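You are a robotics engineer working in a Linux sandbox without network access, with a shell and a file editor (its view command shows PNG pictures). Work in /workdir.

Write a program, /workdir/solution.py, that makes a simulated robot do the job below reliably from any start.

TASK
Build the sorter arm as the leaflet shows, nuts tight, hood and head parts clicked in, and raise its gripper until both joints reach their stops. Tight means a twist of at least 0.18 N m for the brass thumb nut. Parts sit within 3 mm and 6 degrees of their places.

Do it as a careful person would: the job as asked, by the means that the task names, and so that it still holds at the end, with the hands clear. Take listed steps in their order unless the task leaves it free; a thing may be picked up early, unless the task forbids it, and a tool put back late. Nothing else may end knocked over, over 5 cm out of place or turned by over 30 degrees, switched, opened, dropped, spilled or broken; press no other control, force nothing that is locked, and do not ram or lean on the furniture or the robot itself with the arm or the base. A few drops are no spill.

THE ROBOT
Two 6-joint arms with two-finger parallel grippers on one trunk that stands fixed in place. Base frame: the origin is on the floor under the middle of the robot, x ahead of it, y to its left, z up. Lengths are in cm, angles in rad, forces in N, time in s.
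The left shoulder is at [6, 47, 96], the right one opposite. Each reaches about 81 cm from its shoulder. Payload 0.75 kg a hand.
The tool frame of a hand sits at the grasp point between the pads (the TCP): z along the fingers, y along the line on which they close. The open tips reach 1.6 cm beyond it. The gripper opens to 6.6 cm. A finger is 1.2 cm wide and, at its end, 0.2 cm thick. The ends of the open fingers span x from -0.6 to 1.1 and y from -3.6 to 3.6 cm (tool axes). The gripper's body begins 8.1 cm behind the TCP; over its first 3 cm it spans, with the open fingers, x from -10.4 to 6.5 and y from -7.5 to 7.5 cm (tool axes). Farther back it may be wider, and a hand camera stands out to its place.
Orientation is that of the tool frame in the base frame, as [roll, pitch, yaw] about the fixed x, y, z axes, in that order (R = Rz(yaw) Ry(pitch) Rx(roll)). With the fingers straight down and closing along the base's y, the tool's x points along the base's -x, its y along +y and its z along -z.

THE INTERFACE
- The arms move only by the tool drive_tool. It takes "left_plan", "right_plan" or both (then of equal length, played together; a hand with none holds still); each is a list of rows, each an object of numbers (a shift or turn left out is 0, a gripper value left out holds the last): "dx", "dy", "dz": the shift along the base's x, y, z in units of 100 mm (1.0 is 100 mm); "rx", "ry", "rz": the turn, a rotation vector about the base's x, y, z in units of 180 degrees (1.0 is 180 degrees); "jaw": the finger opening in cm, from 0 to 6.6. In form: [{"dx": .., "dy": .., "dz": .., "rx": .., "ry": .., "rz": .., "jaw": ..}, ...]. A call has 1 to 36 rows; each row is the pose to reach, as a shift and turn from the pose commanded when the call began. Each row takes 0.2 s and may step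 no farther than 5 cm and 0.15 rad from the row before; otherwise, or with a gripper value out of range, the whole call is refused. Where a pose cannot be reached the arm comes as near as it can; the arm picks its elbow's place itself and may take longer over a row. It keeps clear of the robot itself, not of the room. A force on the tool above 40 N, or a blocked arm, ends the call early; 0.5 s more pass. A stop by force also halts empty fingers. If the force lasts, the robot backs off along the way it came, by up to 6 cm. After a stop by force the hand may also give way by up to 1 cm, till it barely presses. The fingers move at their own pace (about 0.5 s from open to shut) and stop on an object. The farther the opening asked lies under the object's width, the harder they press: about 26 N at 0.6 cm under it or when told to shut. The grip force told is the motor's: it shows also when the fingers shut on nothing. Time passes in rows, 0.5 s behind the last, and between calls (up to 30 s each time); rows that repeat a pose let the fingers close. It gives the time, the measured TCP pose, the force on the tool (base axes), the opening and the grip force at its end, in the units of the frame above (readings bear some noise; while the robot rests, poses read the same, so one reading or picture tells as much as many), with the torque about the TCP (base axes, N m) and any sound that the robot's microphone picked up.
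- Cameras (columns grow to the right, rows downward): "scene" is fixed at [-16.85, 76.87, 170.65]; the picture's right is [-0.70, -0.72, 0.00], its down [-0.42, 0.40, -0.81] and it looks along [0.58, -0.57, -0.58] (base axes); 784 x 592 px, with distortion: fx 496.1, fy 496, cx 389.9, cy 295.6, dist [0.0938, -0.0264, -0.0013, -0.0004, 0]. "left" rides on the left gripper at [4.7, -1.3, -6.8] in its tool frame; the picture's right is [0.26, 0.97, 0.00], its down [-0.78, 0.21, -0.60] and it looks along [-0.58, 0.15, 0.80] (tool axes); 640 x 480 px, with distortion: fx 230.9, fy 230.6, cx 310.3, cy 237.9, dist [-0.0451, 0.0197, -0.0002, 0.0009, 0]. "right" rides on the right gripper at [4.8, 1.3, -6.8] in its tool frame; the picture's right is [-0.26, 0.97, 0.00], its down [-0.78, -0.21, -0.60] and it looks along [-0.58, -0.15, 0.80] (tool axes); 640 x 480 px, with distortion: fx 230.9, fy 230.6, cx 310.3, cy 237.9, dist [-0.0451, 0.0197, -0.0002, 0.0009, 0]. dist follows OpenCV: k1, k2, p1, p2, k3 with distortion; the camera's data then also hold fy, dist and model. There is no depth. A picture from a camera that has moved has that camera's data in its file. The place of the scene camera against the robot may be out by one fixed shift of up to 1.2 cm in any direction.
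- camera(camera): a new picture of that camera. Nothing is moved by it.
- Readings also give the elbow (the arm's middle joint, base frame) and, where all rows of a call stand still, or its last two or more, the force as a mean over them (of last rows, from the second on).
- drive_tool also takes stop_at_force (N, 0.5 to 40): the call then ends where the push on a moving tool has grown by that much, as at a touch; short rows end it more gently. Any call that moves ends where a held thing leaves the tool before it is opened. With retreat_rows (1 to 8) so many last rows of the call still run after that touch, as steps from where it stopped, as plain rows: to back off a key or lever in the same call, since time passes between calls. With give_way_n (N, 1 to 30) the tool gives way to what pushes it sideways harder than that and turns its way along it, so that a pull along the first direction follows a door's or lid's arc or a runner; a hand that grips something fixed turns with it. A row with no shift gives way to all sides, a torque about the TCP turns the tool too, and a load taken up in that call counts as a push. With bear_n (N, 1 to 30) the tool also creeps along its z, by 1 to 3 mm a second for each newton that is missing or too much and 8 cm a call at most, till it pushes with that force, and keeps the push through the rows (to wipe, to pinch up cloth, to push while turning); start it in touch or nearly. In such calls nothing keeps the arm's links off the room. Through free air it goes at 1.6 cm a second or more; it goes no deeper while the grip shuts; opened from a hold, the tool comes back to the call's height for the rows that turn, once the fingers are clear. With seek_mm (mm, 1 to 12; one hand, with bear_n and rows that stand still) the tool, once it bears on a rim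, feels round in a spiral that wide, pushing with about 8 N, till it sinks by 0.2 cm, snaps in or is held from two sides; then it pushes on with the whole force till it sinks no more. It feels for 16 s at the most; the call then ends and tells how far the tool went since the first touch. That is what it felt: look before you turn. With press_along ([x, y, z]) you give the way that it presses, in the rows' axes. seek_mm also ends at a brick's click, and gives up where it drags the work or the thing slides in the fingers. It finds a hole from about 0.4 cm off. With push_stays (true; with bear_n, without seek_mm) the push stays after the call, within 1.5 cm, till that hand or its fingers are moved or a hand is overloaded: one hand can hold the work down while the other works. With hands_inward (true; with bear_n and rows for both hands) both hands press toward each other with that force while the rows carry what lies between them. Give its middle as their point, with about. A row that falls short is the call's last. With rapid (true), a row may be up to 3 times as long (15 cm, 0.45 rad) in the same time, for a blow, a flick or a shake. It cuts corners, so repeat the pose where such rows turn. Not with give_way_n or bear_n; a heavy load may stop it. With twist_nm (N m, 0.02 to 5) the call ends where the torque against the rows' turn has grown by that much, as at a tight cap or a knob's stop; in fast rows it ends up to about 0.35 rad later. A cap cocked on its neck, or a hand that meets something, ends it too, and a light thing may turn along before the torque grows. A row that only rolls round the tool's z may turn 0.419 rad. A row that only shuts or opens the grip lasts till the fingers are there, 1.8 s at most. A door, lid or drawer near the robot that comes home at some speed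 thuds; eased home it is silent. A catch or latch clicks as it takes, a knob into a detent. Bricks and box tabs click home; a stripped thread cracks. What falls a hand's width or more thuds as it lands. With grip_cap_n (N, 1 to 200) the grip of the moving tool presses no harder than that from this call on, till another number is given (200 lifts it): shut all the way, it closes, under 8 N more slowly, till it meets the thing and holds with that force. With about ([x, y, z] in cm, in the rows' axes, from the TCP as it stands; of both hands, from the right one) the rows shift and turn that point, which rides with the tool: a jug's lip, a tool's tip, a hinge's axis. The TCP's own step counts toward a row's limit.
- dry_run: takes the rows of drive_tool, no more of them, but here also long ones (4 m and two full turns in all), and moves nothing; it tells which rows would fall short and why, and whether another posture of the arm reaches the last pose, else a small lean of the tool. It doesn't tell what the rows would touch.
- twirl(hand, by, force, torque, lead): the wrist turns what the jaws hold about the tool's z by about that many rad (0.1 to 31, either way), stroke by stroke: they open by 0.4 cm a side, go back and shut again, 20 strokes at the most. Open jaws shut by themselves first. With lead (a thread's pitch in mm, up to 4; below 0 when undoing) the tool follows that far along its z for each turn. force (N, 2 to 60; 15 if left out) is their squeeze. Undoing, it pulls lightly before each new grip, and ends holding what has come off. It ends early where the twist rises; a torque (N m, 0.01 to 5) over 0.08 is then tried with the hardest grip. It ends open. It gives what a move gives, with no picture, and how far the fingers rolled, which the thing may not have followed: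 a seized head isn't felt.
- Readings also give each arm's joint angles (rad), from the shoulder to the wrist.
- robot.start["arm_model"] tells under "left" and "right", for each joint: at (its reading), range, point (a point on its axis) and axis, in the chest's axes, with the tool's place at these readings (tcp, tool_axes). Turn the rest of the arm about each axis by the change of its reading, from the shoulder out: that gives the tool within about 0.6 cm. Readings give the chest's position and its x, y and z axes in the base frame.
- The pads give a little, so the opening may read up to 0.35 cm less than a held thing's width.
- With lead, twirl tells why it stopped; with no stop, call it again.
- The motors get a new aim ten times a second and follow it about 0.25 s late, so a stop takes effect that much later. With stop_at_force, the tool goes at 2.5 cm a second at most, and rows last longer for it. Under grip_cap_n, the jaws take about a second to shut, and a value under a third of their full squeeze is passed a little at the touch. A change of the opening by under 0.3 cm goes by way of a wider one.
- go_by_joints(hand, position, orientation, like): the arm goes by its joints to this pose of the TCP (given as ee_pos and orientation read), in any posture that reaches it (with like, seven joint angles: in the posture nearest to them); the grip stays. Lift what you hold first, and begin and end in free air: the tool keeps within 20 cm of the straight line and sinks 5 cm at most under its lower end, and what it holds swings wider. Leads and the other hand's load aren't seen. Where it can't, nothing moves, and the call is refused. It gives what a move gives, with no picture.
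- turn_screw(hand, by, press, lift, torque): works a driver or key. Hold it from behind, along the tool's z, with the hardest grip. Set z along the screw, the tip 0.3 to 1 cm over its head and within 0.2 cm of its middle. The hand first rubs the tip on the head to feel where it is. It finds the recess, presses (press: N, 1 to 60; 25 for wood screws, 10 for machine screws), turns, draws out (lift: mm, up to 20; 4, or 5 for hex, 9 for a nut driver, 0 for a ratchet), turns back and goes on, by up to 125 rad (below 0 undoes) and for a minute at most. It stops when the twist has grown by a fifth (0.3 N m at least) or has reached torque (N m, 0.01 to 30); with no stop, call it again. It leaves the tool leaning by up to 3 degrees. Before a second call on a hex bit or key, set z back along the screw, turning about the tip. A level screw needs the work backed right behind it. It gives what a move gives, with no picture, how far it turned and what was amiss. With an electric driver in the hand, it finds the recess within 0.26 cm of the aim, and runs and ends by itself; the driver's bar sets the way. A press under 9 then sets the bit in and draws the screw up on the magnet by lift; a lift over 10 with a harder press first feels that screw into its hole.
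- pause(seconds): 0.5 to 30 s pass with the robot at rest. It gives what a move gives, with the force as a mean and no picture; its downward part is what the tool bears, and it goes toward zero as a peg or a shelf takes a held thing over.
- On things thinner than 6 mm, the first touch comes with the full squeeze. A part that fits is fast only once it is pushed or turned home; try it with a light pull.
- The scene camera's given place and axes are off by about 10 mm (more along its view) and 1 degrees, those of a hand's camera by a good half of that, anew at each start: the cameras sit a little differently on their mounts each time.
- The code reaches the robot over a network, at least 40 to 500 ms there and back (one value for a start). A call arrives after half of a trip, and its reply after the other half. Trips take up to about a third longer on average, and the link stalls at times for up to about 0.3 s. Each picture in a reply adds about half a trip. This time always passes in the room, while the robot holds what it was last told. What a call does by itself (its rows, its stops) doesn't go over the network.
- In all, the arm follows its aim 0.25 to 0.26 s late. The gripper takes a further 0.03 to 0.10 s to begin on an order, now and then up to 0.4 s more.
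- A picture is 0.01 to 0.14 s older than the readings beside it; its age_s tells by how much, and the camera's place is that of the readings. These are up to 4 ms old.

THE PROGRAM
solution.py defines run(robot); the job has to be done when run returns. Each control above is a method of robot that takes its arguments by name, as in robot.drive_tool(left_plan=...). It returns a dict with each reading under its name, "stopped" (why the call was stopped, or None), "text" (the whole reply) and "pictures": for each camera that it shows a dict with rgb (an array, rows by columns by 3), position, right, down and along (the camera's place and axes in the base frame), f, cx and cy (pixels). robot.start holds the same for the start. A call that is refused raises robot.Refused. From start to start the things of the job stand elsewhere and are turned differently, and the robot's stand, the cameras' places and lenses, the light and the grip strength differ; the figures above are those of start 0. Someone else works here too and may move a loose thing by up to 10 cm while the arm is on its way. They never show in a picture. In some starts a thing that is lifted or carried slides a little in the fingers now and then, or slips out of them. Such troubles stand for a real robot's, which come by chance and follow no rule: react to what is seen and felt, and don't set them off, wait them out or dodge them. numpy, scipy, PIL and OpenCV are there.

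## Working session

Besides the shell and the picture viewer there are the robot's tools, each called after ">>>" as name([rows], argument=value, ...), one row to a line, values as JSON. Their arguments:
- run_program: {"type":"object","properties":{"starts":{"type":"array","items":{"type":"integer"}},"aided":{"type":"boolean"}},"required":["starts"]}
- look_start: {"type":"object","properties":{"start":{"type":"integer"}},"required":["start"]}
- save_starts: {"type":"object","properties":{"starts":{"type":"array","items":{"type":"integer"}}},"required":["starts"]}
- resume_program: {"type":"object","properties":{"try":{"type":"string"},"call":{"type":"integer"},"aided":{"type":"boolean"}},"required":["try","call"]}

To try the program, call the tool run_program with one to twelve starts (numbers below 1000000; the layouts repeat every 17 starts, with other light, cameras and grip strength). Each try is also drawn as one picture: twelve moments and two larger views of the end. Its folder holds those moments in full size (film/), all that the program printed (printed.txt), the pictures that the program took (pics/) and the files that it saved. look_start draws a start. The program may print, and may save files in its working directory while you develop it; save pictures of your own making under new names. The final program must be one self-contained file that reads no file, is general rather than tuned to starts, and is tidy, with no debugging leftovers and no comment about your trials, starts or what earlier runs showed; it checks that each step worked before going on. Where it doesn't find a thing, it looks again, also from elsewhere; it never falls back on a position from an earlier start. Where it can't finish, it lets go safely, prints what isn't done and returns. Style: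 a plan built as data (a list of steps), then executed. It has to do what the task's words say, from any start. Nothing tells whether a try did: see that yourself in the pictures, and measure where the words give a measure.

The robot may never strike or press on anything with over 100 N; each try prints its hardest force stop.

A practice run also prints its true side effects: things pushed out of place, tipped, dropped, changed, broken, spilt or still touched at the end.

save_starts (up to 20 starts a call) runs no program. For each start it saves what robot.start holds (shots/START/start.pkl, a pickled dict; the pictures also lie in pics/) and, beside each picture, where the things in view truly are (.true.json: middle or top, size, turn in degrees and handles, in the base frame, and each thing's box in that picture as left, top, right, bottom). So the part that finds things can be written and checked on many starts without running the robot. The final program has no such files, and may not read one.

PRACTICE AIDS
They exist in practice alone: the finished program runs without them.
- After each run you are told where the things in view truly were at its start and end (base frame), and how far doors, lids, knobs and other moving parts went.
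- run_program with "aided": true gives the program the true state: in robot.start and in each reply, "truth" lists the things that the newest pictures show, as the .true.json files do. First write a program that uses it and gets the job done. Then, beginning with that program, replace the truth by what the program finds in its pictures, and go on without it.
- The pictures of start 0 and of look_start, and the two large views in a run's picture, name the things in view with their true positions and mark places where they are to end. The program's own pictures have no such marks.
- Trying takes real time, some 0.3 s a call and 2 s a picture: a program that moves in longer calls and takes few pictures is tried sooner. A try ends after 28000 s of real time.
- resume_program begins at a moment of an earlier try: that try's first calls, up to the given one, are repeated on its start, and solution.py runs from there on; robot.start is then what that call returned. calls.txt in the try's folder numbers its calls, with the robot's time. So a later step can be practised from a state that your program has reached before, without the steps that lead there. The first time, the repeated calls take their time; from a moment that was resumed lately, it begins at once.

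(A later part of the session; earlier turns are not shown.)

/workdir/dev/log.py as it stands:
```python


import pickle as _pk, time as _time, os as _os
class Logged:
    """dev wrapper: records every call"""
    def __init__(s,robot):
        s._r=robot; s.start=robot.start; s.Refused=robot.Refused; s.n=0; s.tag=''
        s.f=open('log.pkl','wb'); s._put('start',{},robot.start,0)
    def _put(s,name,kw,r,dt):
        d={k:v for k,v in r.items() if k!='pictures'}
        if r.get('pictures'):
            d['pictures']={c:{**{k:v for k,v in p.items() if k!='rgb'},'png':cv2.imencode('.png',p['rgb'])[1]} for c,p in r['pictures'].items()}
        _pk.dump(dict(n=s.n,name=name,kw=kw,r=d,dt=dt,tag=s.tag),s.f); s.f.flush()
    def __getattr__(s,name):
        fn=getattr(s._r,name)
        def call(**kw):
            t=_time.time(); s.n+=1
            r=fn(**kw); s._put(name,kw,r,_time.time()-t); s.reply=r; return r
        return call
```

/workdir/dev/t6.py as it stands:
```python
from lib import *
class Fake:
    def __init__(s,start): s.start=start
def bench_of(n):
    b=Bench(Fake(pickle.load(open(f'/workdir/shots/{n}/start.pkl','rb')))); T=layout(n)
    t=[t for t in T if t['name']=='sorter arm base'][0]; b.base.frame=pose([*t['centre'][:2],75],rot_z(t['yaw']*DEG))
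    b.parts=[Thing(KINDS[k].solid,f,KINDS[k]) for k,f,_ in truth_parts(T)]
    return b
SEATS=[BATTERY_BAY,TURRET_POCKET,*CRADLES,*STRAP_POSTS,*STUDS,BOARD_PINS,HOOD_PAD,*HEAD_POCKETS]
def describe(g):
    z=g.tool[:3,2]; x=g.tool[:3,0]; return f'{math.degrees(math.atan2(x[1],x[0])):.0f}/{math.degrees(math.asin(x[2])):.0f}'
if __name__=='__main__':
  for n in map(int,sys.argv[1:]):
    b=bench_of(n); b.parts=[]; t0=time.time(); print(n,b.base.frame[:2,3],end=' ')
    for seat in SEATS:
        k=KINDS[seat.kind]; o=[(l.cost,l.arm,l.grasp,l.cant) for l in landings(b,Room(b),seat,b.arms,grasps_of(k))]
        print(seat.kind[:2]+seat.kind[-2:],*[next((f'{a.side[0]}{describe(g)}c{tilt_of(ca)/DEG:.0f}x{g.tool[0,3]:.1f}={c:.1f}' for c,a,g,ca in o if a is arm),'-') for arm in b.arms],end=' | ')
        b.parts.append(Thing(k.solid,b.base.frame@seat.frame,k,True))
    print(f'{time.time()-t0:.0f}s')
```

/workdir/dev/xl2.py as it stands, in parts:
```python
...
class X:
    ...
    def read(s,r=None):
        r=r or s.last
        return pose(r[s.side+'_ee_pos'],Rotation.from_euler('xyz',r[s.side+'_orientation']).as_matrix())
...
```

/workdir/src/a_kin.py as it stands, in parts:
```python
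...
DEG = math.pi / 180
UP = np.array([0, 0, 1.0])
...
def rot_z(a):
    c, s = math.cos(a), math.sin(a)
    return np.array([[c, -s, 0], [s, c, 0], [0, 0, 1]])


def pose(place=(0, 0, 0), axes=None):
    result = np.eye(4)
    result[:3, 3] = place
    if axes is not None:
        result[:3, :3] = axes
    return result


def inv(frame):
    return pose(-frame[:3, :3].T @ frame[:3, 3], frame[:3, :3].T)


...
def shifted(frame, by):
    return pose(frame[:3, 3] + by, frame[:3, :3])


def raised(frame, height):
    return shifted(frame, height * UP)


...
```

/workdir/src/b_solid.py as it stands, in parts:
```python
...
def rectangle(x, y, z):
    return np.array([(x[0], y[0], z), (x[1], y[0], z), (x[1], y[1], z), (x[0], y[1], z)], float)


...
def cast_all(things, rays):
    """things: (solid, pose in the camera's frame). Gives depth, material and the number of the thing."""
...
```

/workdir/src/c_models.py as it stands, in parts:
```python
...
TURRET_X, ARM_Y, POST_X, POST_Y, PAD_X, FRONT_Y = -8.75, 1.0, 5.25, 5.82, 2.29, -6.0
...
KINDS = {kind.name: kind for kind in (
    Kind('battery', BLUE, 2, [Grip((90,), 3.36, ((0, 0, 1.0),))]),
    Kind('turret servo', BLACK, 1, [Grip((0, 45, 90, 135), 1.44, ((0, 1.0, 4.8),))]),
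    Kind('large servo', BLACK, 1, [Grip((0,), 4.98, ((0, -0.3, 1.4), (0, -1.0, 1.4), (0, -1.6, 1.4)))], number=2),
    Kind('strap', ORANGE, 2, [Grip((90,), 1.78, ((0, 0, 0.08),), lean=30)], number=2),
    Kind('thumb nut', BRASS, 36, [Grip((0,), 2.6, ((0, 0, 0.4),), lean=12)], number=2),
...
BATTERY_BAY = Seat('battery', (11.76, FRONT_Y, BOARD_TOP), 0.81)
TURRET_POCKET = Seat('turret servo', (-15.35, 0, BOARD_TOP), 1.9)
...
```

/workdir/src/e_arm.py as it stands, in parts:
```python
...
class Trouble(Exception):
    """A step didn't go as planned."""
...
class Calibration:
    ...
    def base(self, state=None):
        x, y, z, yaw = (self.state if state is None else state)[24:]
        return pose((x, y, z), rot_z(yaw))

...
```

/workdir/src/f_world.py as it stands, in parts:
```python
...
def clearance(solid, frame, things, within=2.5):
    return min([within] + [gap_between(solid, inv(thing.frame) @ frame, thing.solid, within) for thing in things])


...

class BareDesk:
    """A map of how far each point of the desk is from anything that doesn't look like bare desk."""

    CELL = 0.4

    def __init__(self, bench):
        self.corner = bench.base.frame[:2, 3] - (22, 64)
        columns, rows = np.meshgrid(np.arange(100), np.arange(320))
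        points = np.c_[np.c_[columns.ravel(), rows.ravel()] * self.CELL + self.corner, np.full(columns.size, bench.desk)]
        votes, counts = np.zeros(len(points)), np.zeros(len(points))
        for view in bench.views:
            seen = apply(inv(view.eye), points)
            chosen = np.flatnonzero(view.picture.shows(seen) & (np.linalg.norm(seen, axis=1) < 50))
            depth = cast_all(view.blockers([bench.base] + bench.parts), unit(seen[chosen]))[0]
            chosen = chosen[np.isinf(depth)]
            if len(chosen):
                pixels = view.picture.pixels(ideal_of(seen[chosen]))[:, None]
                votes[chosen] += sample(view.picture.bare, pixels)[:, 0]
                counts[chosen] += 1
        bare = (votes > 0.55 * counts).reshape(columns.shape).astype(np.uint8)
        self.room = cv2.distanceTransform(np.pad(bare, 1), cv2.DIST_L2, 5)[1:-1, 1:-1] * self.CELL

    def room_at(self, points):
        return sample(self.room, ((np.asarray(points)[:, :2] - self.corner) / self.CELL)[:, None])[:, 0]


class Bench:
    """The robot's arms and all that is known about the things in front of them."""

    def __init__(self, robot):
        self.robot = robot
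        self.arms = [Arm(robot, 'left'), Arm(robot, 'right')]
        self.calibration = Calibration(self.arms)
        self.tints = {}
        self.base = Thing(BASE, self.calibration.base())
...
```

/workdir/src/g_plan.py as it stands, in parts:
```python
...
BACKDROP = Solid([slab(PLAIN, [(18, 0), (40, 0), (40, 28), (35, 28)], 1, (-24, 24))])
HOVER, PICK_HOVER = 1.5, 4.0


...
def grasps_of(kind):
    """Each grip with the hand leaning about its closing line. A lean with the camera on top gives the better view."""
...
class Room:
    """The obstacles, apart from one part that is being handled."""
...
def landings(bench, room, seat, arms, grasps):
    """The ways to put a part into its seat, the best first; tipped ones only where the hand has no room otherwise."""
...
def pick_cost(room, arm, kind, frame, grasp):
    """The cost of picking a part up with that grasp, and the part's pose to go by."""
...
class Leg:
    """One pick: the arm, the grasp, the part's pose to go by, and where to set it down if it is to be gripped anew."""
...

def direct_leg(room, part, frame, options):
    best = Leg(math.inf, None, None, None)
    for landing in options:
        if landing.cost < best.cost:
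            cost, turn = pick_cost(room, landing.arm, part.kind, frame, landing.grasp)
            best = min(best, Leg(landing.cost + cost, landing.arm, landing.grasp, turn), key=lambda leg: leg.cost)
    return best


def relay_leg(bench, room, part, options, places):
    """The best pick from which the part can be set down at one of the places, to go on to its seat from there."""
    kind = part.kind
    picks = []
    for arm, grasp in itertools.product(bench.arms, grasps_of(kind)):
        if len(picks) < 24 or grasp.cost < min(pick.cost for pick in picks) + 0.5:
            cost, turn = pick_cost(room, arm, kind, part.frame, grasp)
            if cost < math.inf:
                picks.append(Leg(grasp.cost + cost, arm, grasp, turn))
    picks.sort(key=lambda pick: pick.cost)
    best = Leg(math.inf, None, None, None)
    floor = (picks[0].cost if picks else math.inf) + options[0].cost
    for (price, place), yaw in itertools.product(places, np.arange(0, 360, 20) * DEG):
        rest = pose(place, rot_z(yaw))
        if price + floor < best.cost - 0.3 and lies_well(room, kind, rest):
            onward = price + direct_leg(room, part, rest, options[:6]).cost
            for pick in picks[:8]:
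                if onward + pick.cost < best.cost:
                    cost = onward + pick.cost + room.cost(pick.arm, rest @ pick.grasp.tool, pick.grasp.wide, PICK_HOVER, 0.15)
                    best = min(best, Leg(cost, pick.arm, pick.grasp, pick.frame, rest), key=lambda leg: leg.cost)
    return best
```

View /workdir/v/a.png

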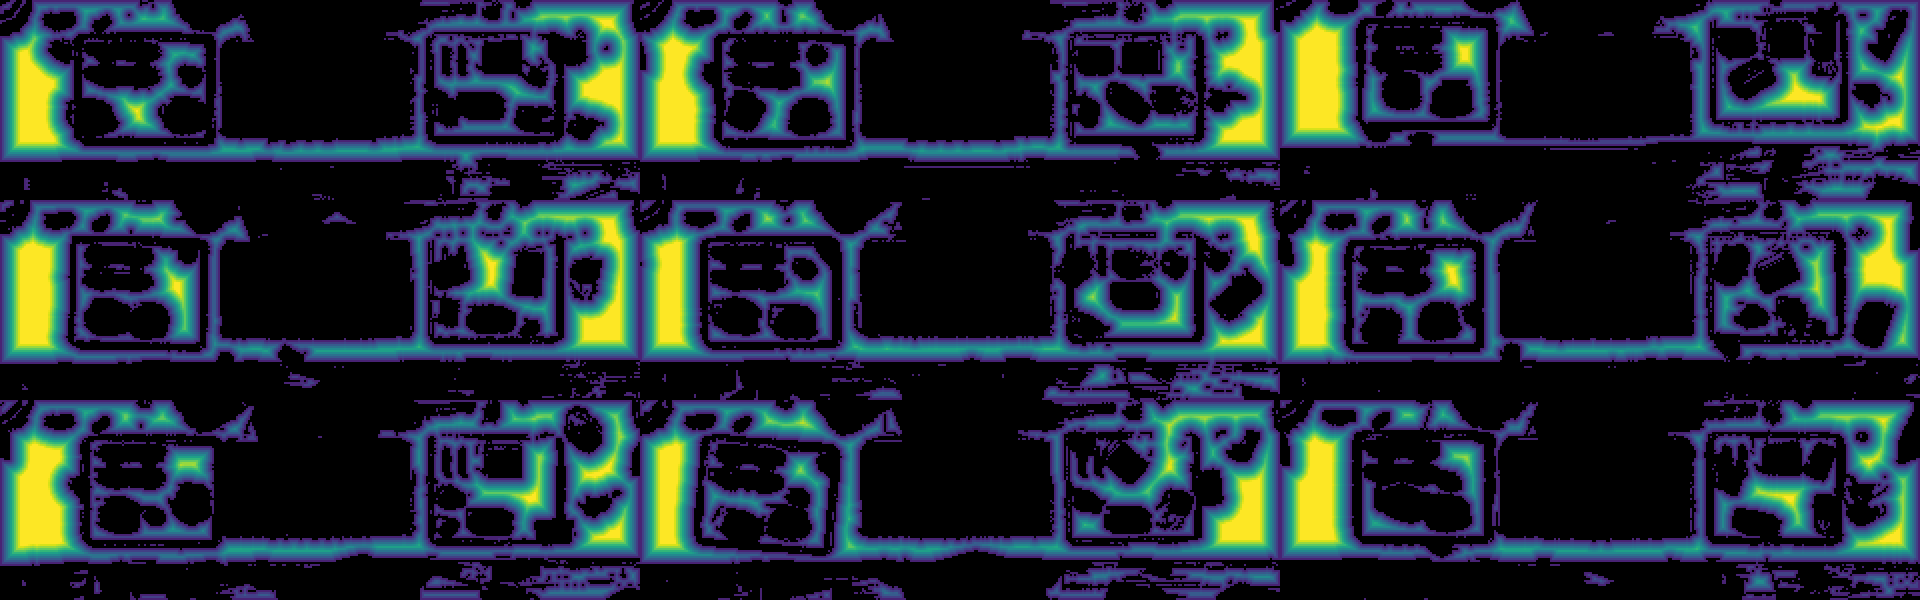

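```bash
cd /workdir && python - <<'E'
p='src/f_world.py'; s=open(p).read()
a=s.index('class BareDesk:'); b=s.index('class Bench:')
s=s[:a]+s[b:]
open(p,'w').write(s)
p='src/g_plan.py'; s=open(p).read()
a=s.index('def relay_leg(')
s=s[:a]+'''def resting_poses(bench, room, kind):
    """Poses in which a part stands safely on something flat on the base."""
    bottom = kind.solid.corners[kind.solid.corners[:, 2] < kind.solid.low[2] + 0.2]
    feet = np.r_[rectangle(*np.array([bottom.min(0), bottom.max(0)]).T[:2] * 0.9, 12), [(0, 0, 12)]]
    for (x, y), yaw in itertools.product(RESTS, np.arange(0, 360 / kind.folds, 30) * DEG):
        frame = bench.base.frame @ pose((x, y, 0), rot_z(yaw))
        things = [(thing.solid, inv(frame) @ thing.frame) for thing in room.things]
        heights = np.array([12 - cast_all([(solid, shifted(at, -foot)) for solid, at in things], -UP[None])[0][0] for foot in feet])
        if np.isfinite(heights).all() and np.ptp(heights) < 0.05:
            frame = raised(frame, heights.min())
            if clearance(kind.solid, raised(frame, 0.35), room.things) > 0.3:
                yield frame


def relay_leg(bench, room, part, options):
    """The best pick from which the part can be set down on the base, to go on to its seat from there."""
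    picks = []
    for grasp, arm in itertools.product(grasps_of(part.kind), bench.arms):
        if len(picks) < 16:
            cost, turn = pick_cost(room, arm, part.kind, part.frame, grasp)
            if cost < math.inf:
                picks.append(Leg(grasp.cost + cost, arm, grasp, turn))
    picks.sort(key=lambda pick: pick.cost)
    best = NO_LEG
    for rest in resting_poses(bench, room, part.kind) if picks else ():
        onward = direct_leg(room, part.kind, rest, options, best.cost - picks[0].cost).cost
        for pick in picks:
            if onward + pick.cost < best.cost - 0.2:
                cost, turn = pick_cost(room, pick.arm, part.kind, rest, pick.grasp)
                best = min(best, Leg(onward + pick.cost + cost, pick.arm, pick.grasp, pick.frame, turn), key=lambda leg: leg.cost)
    return best


def plan_leg(bench, part, seat):
    room = Room(bench, part)
    options = landings(bench, room, seat, bench.arms, grasps_of(part.kind))
    if not options:
        raise Trouble('no hand reaches its place')
    leg = direct_leg(room, part.kind, part.frame, options)
    if leg.cost > options[0].cost + RELAY_COST:
        relay = relay_leg(bench, room, part, options[:12])
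        leg = relay if relay.cost + RELAY_COST / 2 < leg.cost else leg
    if leg is NO_LEG:
        raise Trouble('no hand can take it')
    return leg
'''
s=s.replace('''def direct_leg(room, part, frame, options):
    best = Leg(math.inf, None, None, None)
    for landing in options:
        if landing.cost < best.cost:
            cost, turn = pick_cost(room, landing.arm, part.kind, frame, landing.grasp)
''','''NO_LEG = Leg(math.inf, None, None, None)


def direct_leg(room, kind, frame, options, limit=math.inf):
    best = NO_LEG
    for landing in options:
        if landing.cost < min(best.cost, limit):
            cost, turn = pick_cost(room, landing.arm, kind, frame, landing.grasp)
''').replace("HOVER, PICK_HOVER = 1.5, 4.0\n","""HOVER, PICK_HOVER, RELAY_COST = 1.5, 4.0, 3.0
RESTS = [(PAD_X, FRONT_Y), (11.76, FRONT_Y), (TURRET_X, ARM_Y - 5.25)] + [(x, y) for x in (2, 5, 8, 16) for y in (5.2, 6.6)]
""")
open(p,'w').write(s)
E
cd dev; cat > t9.py <<'E'
from t6 import *
ORDER=[TURRET_POCKET,BATTERY_BAY]+SEATS[2:]
for n in map(int,sys.argv[1:]):
    b=bench_of(n); t0=time.time(); print(n,end=' ')
    for seat in ORDER:
        k=KINDS[seat.kind]; P=[p for p in b.parts if p.kind is k and not p.seated]; s=seat.kind[:2]+seat.kind[-2:]
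        if not P: print(s,'absent',end=' | '); continue
        p=P[0]
        try:
            for i in range(3):
                t=time.time(); l=plan_leg(b,p,seat); s+=f' {l.arm.side[0]}{describe(l.grasp)}={l.cost:.1f}'+(f'[{time.time()-t:.0f}s]' if time.time()-t>4 else '')
                if l.rest is None: break
                p.frame=l.rest; r=inv(b.base.frame)@l.rest; s+=f'>({r[0,3]:.0f},{r[1,3]:.0f})'
        except Trouble as e: s+=' FAIL '+str(e)
        print(s,end=' | '); p.frame=b.base.frame@seat.frame; p.seated=True
    print(f'{time.time()-t0:.0f}s')
E
python t9.py 0 1 2 3 4 5 6 7 8 > ../v/o1.txt & python t9.py 9 10 11 12 13 14 15 16 > ../v/o2.txt; wait; cat ../v/o1.txt ../v/o2.txt
```

```text
0 tuvo l45/45=3.5 | bary r180/10=2.2 | lavo l90/0=1.9 | lavo l90/10=0.9 | stap l-0/15=1.3 | stap l-0/0=1.2 | thut l-90/-3=0.3 | thut l-90/0=0.0 | serd FAIL no hand can take it | hood r180/30=5.0 | wrvo r90/40=2.3 | wrra r180/25=1.9 | claw r180/25=1.5 | 5s
1 tuvo FAIL no hand can take it | bary r-0/-3=1.6 | lavo l-90/6=3.4 | lavo l90/10=0.9 | stap l-0/25=1.8 | stap l-0/0=1.1 | thut l-90/-10=0.4 | thut l-90/0=0.0 | serd r90/35=1.5 | hood r-0/-30=4.8 | wrvo r180/30=2.1 | wrra r180/20=0.9 | claw r180/15=1.1 | 5s
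2 tuvo FAIL no hand can take it | bary r-0/-3=1.7 | lavo l-90/10=3.0 | lavo l90/10=0.9 | stap l-0/15=1.4 | stap l-0/0=1.0 | thut l90/3=0.1 | thut l-90/0=0.0 | serd r90/20=0.9 | hood r-0/-30=4.8 | wrvo r180/6=1.2 | wrra r-0/0=0.1 | claw r-0/0=0.6 | 5s
3 tuvo FAIL no hand can take it | bary r-0/-3=1.7 | lavo l-90/0=0.7 | lavo l-90/0=0.7 | stap l-0/3=1.0 | stap l-0/0=1.0 | thut l-90/0=0.0 | thut l90/0=0.0 | serd r90/20=1.0 | hood r-0/-30=4.7 | wrvo l-90/20=4.8>(12,-6) r180/6=2.6 | wrra r180/6=0.1 | claw r-0/0=0.7 | 6s
4 tuvo r-90/0=2.0>(12,-6) l-0/15=1.0 | bary r-0/-3=1.7 | lavo l-90/0=0.6 | lavo l90/10=0.9 | stap l-0/0=1.0 | stap l-0/0=1.0 | thut l-90/0=0.0 | thut l90/0=0.0 | serd FAIL no hand can take it | hood r180/30=4.8 | wrvo r-0/-3=1.2 | wrra r-0/0=0.2 | claw r-0/0=0.8 | 7s
5 tuvo FAIL no hand can take it | bary r-0/-3=1.5 | lavo l-90/15=6.0 | lavo l90/10=0.9 | stap l-0/30=2.5 | stap l-0/0=1.1 | thut l90/10=0.9 | thut l-90/0=0.0 | serd r90/15=3.4 | hood r-0/-30=4.7 | wrvo r180/15=1.6 | wrra r180/10=0.5 | claw r-0/0=0.7 | 4s
6 tuvo r90/0=0.8>(12,-6) l-45/0=0.4 | bary r-0/-3=1.6 | lavo l-90/0=0.7 | lavo l-90/0=0.9 | stap l-0/0=1.0 | stap l-0/0=1.0 | thut l-90/0=0.0 | thut l90/0=0.0 | serd r90/30=1.5 | hood r-0/-30=4.7 | wrvo r180/6=2.0 | wrra r-0/-6=0.4 | claw r180/0=0.7 | 7s
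7 tuvo r-90/0=1.7>(12,-6) l-0/15=1.0 | bary r-0/-3=1.7 | lavo l-90/0=0.7 | lavo l90/10=0.9 | stap l-0/0=1.0 | stap l-0/0=1.0 | thut l90/0=0.0 | thut l-90/0=0.0 | serd r90/20=0.7 | hood r-0/-30=4.7 | wrvo r-0/-3=1.3 | wrra r-0/0=0.0 | claw r-0/0=0.8 | 7s
8 tuvo r-90/0=2.1>(12,-6) l180/-6=0.7 | bary r-0/-3=1.6 | lavo l-90/0=0.7 | lavo l90/10=0.9 | stap l-0/0=1.0 | stap l-0/0=1.0 | thut l90/0=0.0 | thut l90/0=0.0 | serd r90/40=2.4 | hood r-0/-30=4.7 | wrvo r180/25=1.8 | wrra r180/20=0.6 | claw r-0/-10=1.1 | 7s
9 tuvo FAIL no hand can take it | bary r-0/-3=1.6 | lavo l90/0=1.2 | lavo l-90/0=0.8 | stap l-0/0=1.0 | stap l-0/0=1.0 | thut l90/0=0.2 | thut l-90/0=0.0 | serd r90/20=0.9 | hood r-0/-30=4.8 | wrvo r-0/-3=1.2 | wrra r-0/0=0.2 | claw r-0/0=0.8 | 6s
10 tuvo FAIL no hand can take it | bary r-0/-3=1.7 | lavo l-90/0=0.7 | lavo l-90/0=0.9 | stap l-0/3=1.0 | stap l-0/0=1.0 | thut l90/0=0.0 | thut l90/0=0.0 | serd r90/20=0.9 | hood r-0/-30=4.8 | wrvo r180/10=1.4 | wrra r-0/-6=0.3 | claw r180/0=0.7 | 5s
11 tuvo FAIL no hand can take it | bary r-0/-3=1.7 | lavo l-90/15=5.7 | lavo l-90/0=0.9 | stap l-0/30=2.5 | stap l-0/0=1.2 | thut l-90/-10=1.0 | thut l-90/0=0.0 | serd r90/15=3.6 | hood r-0/-30=4.8 | wrvo r180/15=1.6 | wrra r180/10=0.5 | claw absent | 5s
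12 tuvo r180/10=2.6>(-9,-4) l-45/0=0.3 | bary r-0/-3=1.6 | lavo l-90/6=1.8 | lavo l90/10=0.9 | stap l-0/15=1.3 | stap l-0/0=1.0 | thut l90/0=0.0 | thut l90/0=0.1 | serd r90/20=0.7 | hood r180/30=4.9 | wrvo r-0/-3=1.3 | wrra r180/0=0.2 | claw r-0/0=0.9 | 6s
13 tuvo l-90/-30=2.9 | bary r-0/-3=1.6 | lavo l90/10=0.9 | lavo l90/10=0.9 | stap l-0/0=1.0 | stap l-0/0=1.0 | thut l-90/-3=0.4 | thut l90/0=0.1 | serd FAIL no hand can take it | hood r-0/-30=4.7 | wrvo r180/15=1.6 | wrra r-0/-6=0.3 | claw r180/0=0.7 | 7s
14 tuvo r-0/0=0.8>(12,-6) l-45/0=0.4 | bary r-0/-3=1.5 | lavo l90/10=0.9 | lavo l-90/0=0.7 | stap l-0/0=1.0 | stap l-0/0=1.0 | thut l90/0=0.0 | thut l90/0=0.0 | serd r90/30=1.7 | hood r-0/-30=4.7 | wrvo r180/15=1.5 | wrra r180/6=0.2 | claw r-0/0=0.8 | 7s
15 tuvo r-0/3=0.1 | bary FAIL no hand can take it | lavo l-90/0=0.7 | lavo l-90/10=3.8 | stap l-0/0=1.0 | stap l-0/-10=2.1 | thut l-90/10=0.4 | thut FAIL no hand can take it | serd FAIL no hand can take it | hood FAIL no hand can take it | wrvo FAIL no hand can take it | wrra FAIL no hand can take it | claw FAIL no hand can take it | 17s
16 tuvo r-90/0=0.8>(12,-6) l180/0=0.6 | bary r-0/-3=1.7 | lavo l-90/0=0.9 | lavo l90/10=0.9 | stap l-0/0=1.0 | stap l-0/0=1.0 | thut l90/0=0.0 | thut l90/0=0.0 | serd r90/20=0.8 | hood r180/30=4.8 | wrvo r180/6=1.3 | wrra r-0/0=0.2 | claw r-0/0=0.8 | 8s
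```

```bash
cd /workdir && ls -la . src dev runs && wc -l src/* && cat mk.sh
```

```text
.:
total 92
drwxr-xr-x 10 agent agent  4096 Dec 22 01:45 .
drwxr-xr-x 22 root  root   4096 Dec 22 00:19 ..
drwxr-xr-x  2 agent agent  4096 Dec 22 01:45 __pycache__
drwxr-xr-x  2 agent agent  4096 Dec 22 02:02 dev
-rwxr-xr-x  1 agent agent   263 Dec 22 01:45 mk.sh
drwxr-xr-x  2 agent agent  4096 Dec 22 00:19 pics
drwxr-xr-x 20 agent agent  4096 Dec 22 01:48 runs
drwxr-xr-x 19 agent agent  4096 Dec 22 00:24 shots
-rw-r--r--  1 agent agent 44591 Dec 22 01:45 solution.py
drwxr-xr-x  2 agent agent  4096 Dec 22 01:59 src
drwxr-xr-x  3 agent agent  4096 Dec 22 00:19 start0
drwxr-xr-x  2 agent agent  4096 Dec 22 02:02 v

dev:
total 328
drwxr-xr-x  2 agent agent  4096 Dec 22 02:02 .
drwxr-xr-x 10 agent agent  4096 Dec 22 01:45 ..
-rw-r--r--  1 agent agent  1489 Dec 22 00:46 an1.py
-rw-r--r--  1 agent agent   682 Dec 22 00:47 an2.py
-rw-r--r--  1 agent agent  1031 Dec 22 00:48 an3.py
-rw-r--r--  1 agent agent   780 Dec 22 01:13 an4.py
-rw-r--r--  1 agent agent  1918 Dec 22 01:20 an5.py
-rw-r--r--  1 agent agent   842 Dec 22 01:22 an6.py
-rw-r--r--  1 agent agent  5298 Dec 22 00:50 ba0.py
-rw-r--r--  1 agent agent  5327 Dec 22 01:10 basefit.pkl
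-rw-r--r--  1 agent agent  5259 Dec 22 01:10 basefit2.pkl
-rw-r--r--  1 agent agent   733 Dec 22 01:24 body1.py
-rw-r--r--  1 agent agent  3482 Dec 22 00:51 cams005.pkl
-rw-r--r--  1 agent agent 50646 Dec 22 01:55 colours.pkl
-rw-r--r--  1 agent agent  1121 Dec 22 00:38 crops.py
-rw-r--r--  1 agent agent   498 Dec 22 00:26 e1.py
-rw-r--r--  1 agent agent   771 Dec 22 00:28 e2.py
-rw-r--r--  1 agent agent   975 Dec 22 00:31 e3.py
-rw-r--r--  1 agent agent   889 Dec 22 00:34 e4.py
-rw-r--r--  1 agent agent  1676 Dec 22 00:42 e5.py
-rw-r--r--  1 agent agent   822 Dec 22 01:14 e6.py
-rw-r--r--  1 agent agent  1244 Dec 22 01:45 e7.py
-rw-r--r--  1 agent agent  1059 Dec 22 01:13 err1.py
-rw-r--r--  1 agent agent  1440 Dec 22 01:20 err2.py
-rw-r--r--  1 agent agent   443 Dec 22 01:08 fing0.py
-rw-r--r--  1 agent agent  3362 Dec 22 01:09 fing1.py
-rw-r--r--  1 agent agent   729 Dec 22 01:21 fing2.py
-rw-r--r--  1 agent agent  3805 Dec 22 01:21 fing3.py
-rw-r--r--  1 agent agent   854 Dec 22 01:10 fitbase.py
-rw-r--r--  1 agent agent  1664 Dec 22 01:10 fitbase2.py
-rw-r--r--  1 agent agent  1777 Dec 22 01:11 fitparts.py
-rw-r--r--  1 agent agent  1250 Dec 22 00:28 geo.py
-rw-r--r--  1 agent agent  1284 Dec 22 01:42 lag1.py
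-rw-r--r--  1 agent agent 25342 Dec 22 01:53 layouts.pkl
-rw-r--r--  1 agent agent   694 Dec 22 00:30 leaf.py
-rw-r--r--  1 agent agent  6512 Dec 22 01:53 lib.py
-rw-r--r--  1 agent agent   839 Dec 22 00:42 log.py
-rw-r--r--  1 agent agent   485 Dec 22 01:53 mklay.py
-rw-r--r--  1 agent agent  3865 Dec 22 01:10 models0.py
-rw-r--r--  1 agent agent  3903 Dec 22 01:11 models1.py
-rw-r--r--  1 agent agent   457 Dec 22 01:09 mount16.pkl
-rw-r--r--  1 agent agent   308 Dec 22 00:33 pk.py
-rw-r--r--  1 agent agent  1576 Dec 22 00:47 plot.py
-rw-r--r--  1 agent agent   381 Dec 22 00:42 rd.py
-rw-r--r--  1 agent agent   773 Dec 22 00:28 sheet.py
-rw-r--r--  1 agent agent   784 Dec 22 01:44 t1.py
-rw-r--r--  1 agent agent   432 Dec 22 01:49 t2.py
-rw-r--r--  1 agent agent  1163 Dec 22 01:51 t3.py
-rw-r--r--  1 agent agent  1126 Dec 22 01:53 t4.py
-rw-r--r--  1 agent agent  1486 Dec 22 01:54 t5.py
-rw-r--r--  1 agent agent  1200 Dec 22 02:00 t6.py
-rw-r--r--  1 agent agent  1411 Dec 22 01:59 t7.py
-rw-r--r--  1 agent agent   494 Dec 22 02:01 t8.py
-rw-r--r--  1 agent agent   856 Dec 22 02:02 t9.py
-rw-r--r--  1 agent agent   435 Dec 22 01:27 v1.py
-rw-r--r--  1 agent agent   380 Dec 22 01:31 v2.py
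-rw-r--r--  1 agent agent  1674 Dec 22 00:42 xl2.py
-rw-r--r--  1 agent agent  2858 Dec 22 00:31 xlib.py
-rw-r--r--  1 agent agent   490 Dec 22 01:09 z1.py
-rw-r--r--  1 agent agent   848 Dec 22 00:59 zoom.py

runs:
total 80
drwxr-xr-x 20 agent agent 4096 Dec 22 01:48 .
drwxr-xr-x 10 agent agent 4096 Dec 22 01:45 ..
drwxr-xr-x  3 agent agent 4096 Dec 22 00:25 002_start1
drwxr-xr-x  4 agent agent 4096 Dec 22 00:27 003_start0
drwxr-xr-x  4 agent agent 4096 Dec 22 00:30 004_start16
drwxr-xr-x  4 agent agent 4096 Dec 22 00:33 005_start16
drwxr-xr-x  4 agent agent 4096 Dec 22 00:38 006_start16
drwxr-xr-x  4 agent agent 4096 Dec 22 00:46 007_start16
drwxr-xr-x  4 agent agent 4096 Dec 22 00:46 007_start4
drwxr-xr-x  4 agent agent 4096 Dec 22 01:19 008_start16
drwxr-xr-x  4 agent agent 4096 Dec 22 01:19 008_start4
drwxr-xr-x  4 agent agent 4096 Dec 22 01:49 009_start17
drwxr-xr-x  4 agent agent 4096 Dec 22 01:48 009_start18
drwxr-xr-x  4 agent agent 4096 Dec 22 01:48 009_start19
drwxr-xr-x  4 agent agent 4096 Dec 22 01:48 009_start20
drwxr-xr-x  4 agent agent 4096 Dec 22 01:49 009_start21
drwxr-xr-x  4 agent agent 4096 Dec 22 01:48 009_start22
drwxr-xr-x  4 agent agent 4096 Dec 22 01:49 009_start23
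drwxr-xr-x  4 agent agent 4096 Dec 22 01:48 009_start24
drwxr-xr-x  4 agent agent 4096 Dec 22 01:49 009_start25

src:
total 84
drwxr-xr-x  2 agent agent  4096 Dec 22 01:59 .
drwxr-xr-x 10 agent agent  4096 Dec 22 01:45 ..
-rw-r--r--  1 agent agent  4619 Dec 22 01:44 a_kin.py
-rw-r--r--  1 agent agent  7175 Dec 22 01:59 b_solid.py
-rw-r--r--  1 agent agent  9602 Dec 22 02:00 c_models.py
-rw-r--r--  1 agent agent 12044 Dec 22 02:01 d_vision.py
-rw-r--r--  1 agent agent  8495 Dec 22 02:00 e_arm.py
-rw-r--r--  1 agent agent 11400 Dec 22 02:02 f_world.py
-rw-r--r--  1 agent agent 10748 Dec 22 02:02 g_plan.py
  141 src/a_kin.py
  140 src/b_solid.py
  174 src/c_models.py
  214 src/d_vision.py
  178 src/e_arm.py
  226 src/f_world.py
  227 src/g_plan.py
 1300 total
#!/bin/bash
# usage: mk.sh <letters> <dev files...>
cd /workdir; L=$1; shift
cat $(for c in $(echo $L | fold -w1); do ls src/${c}_*.py; done) dev/log.py $(for f in "$@"; do echo dev/$f.py; done) > solution.py
python -m py_compile solution.py && wc -l solution.py
```

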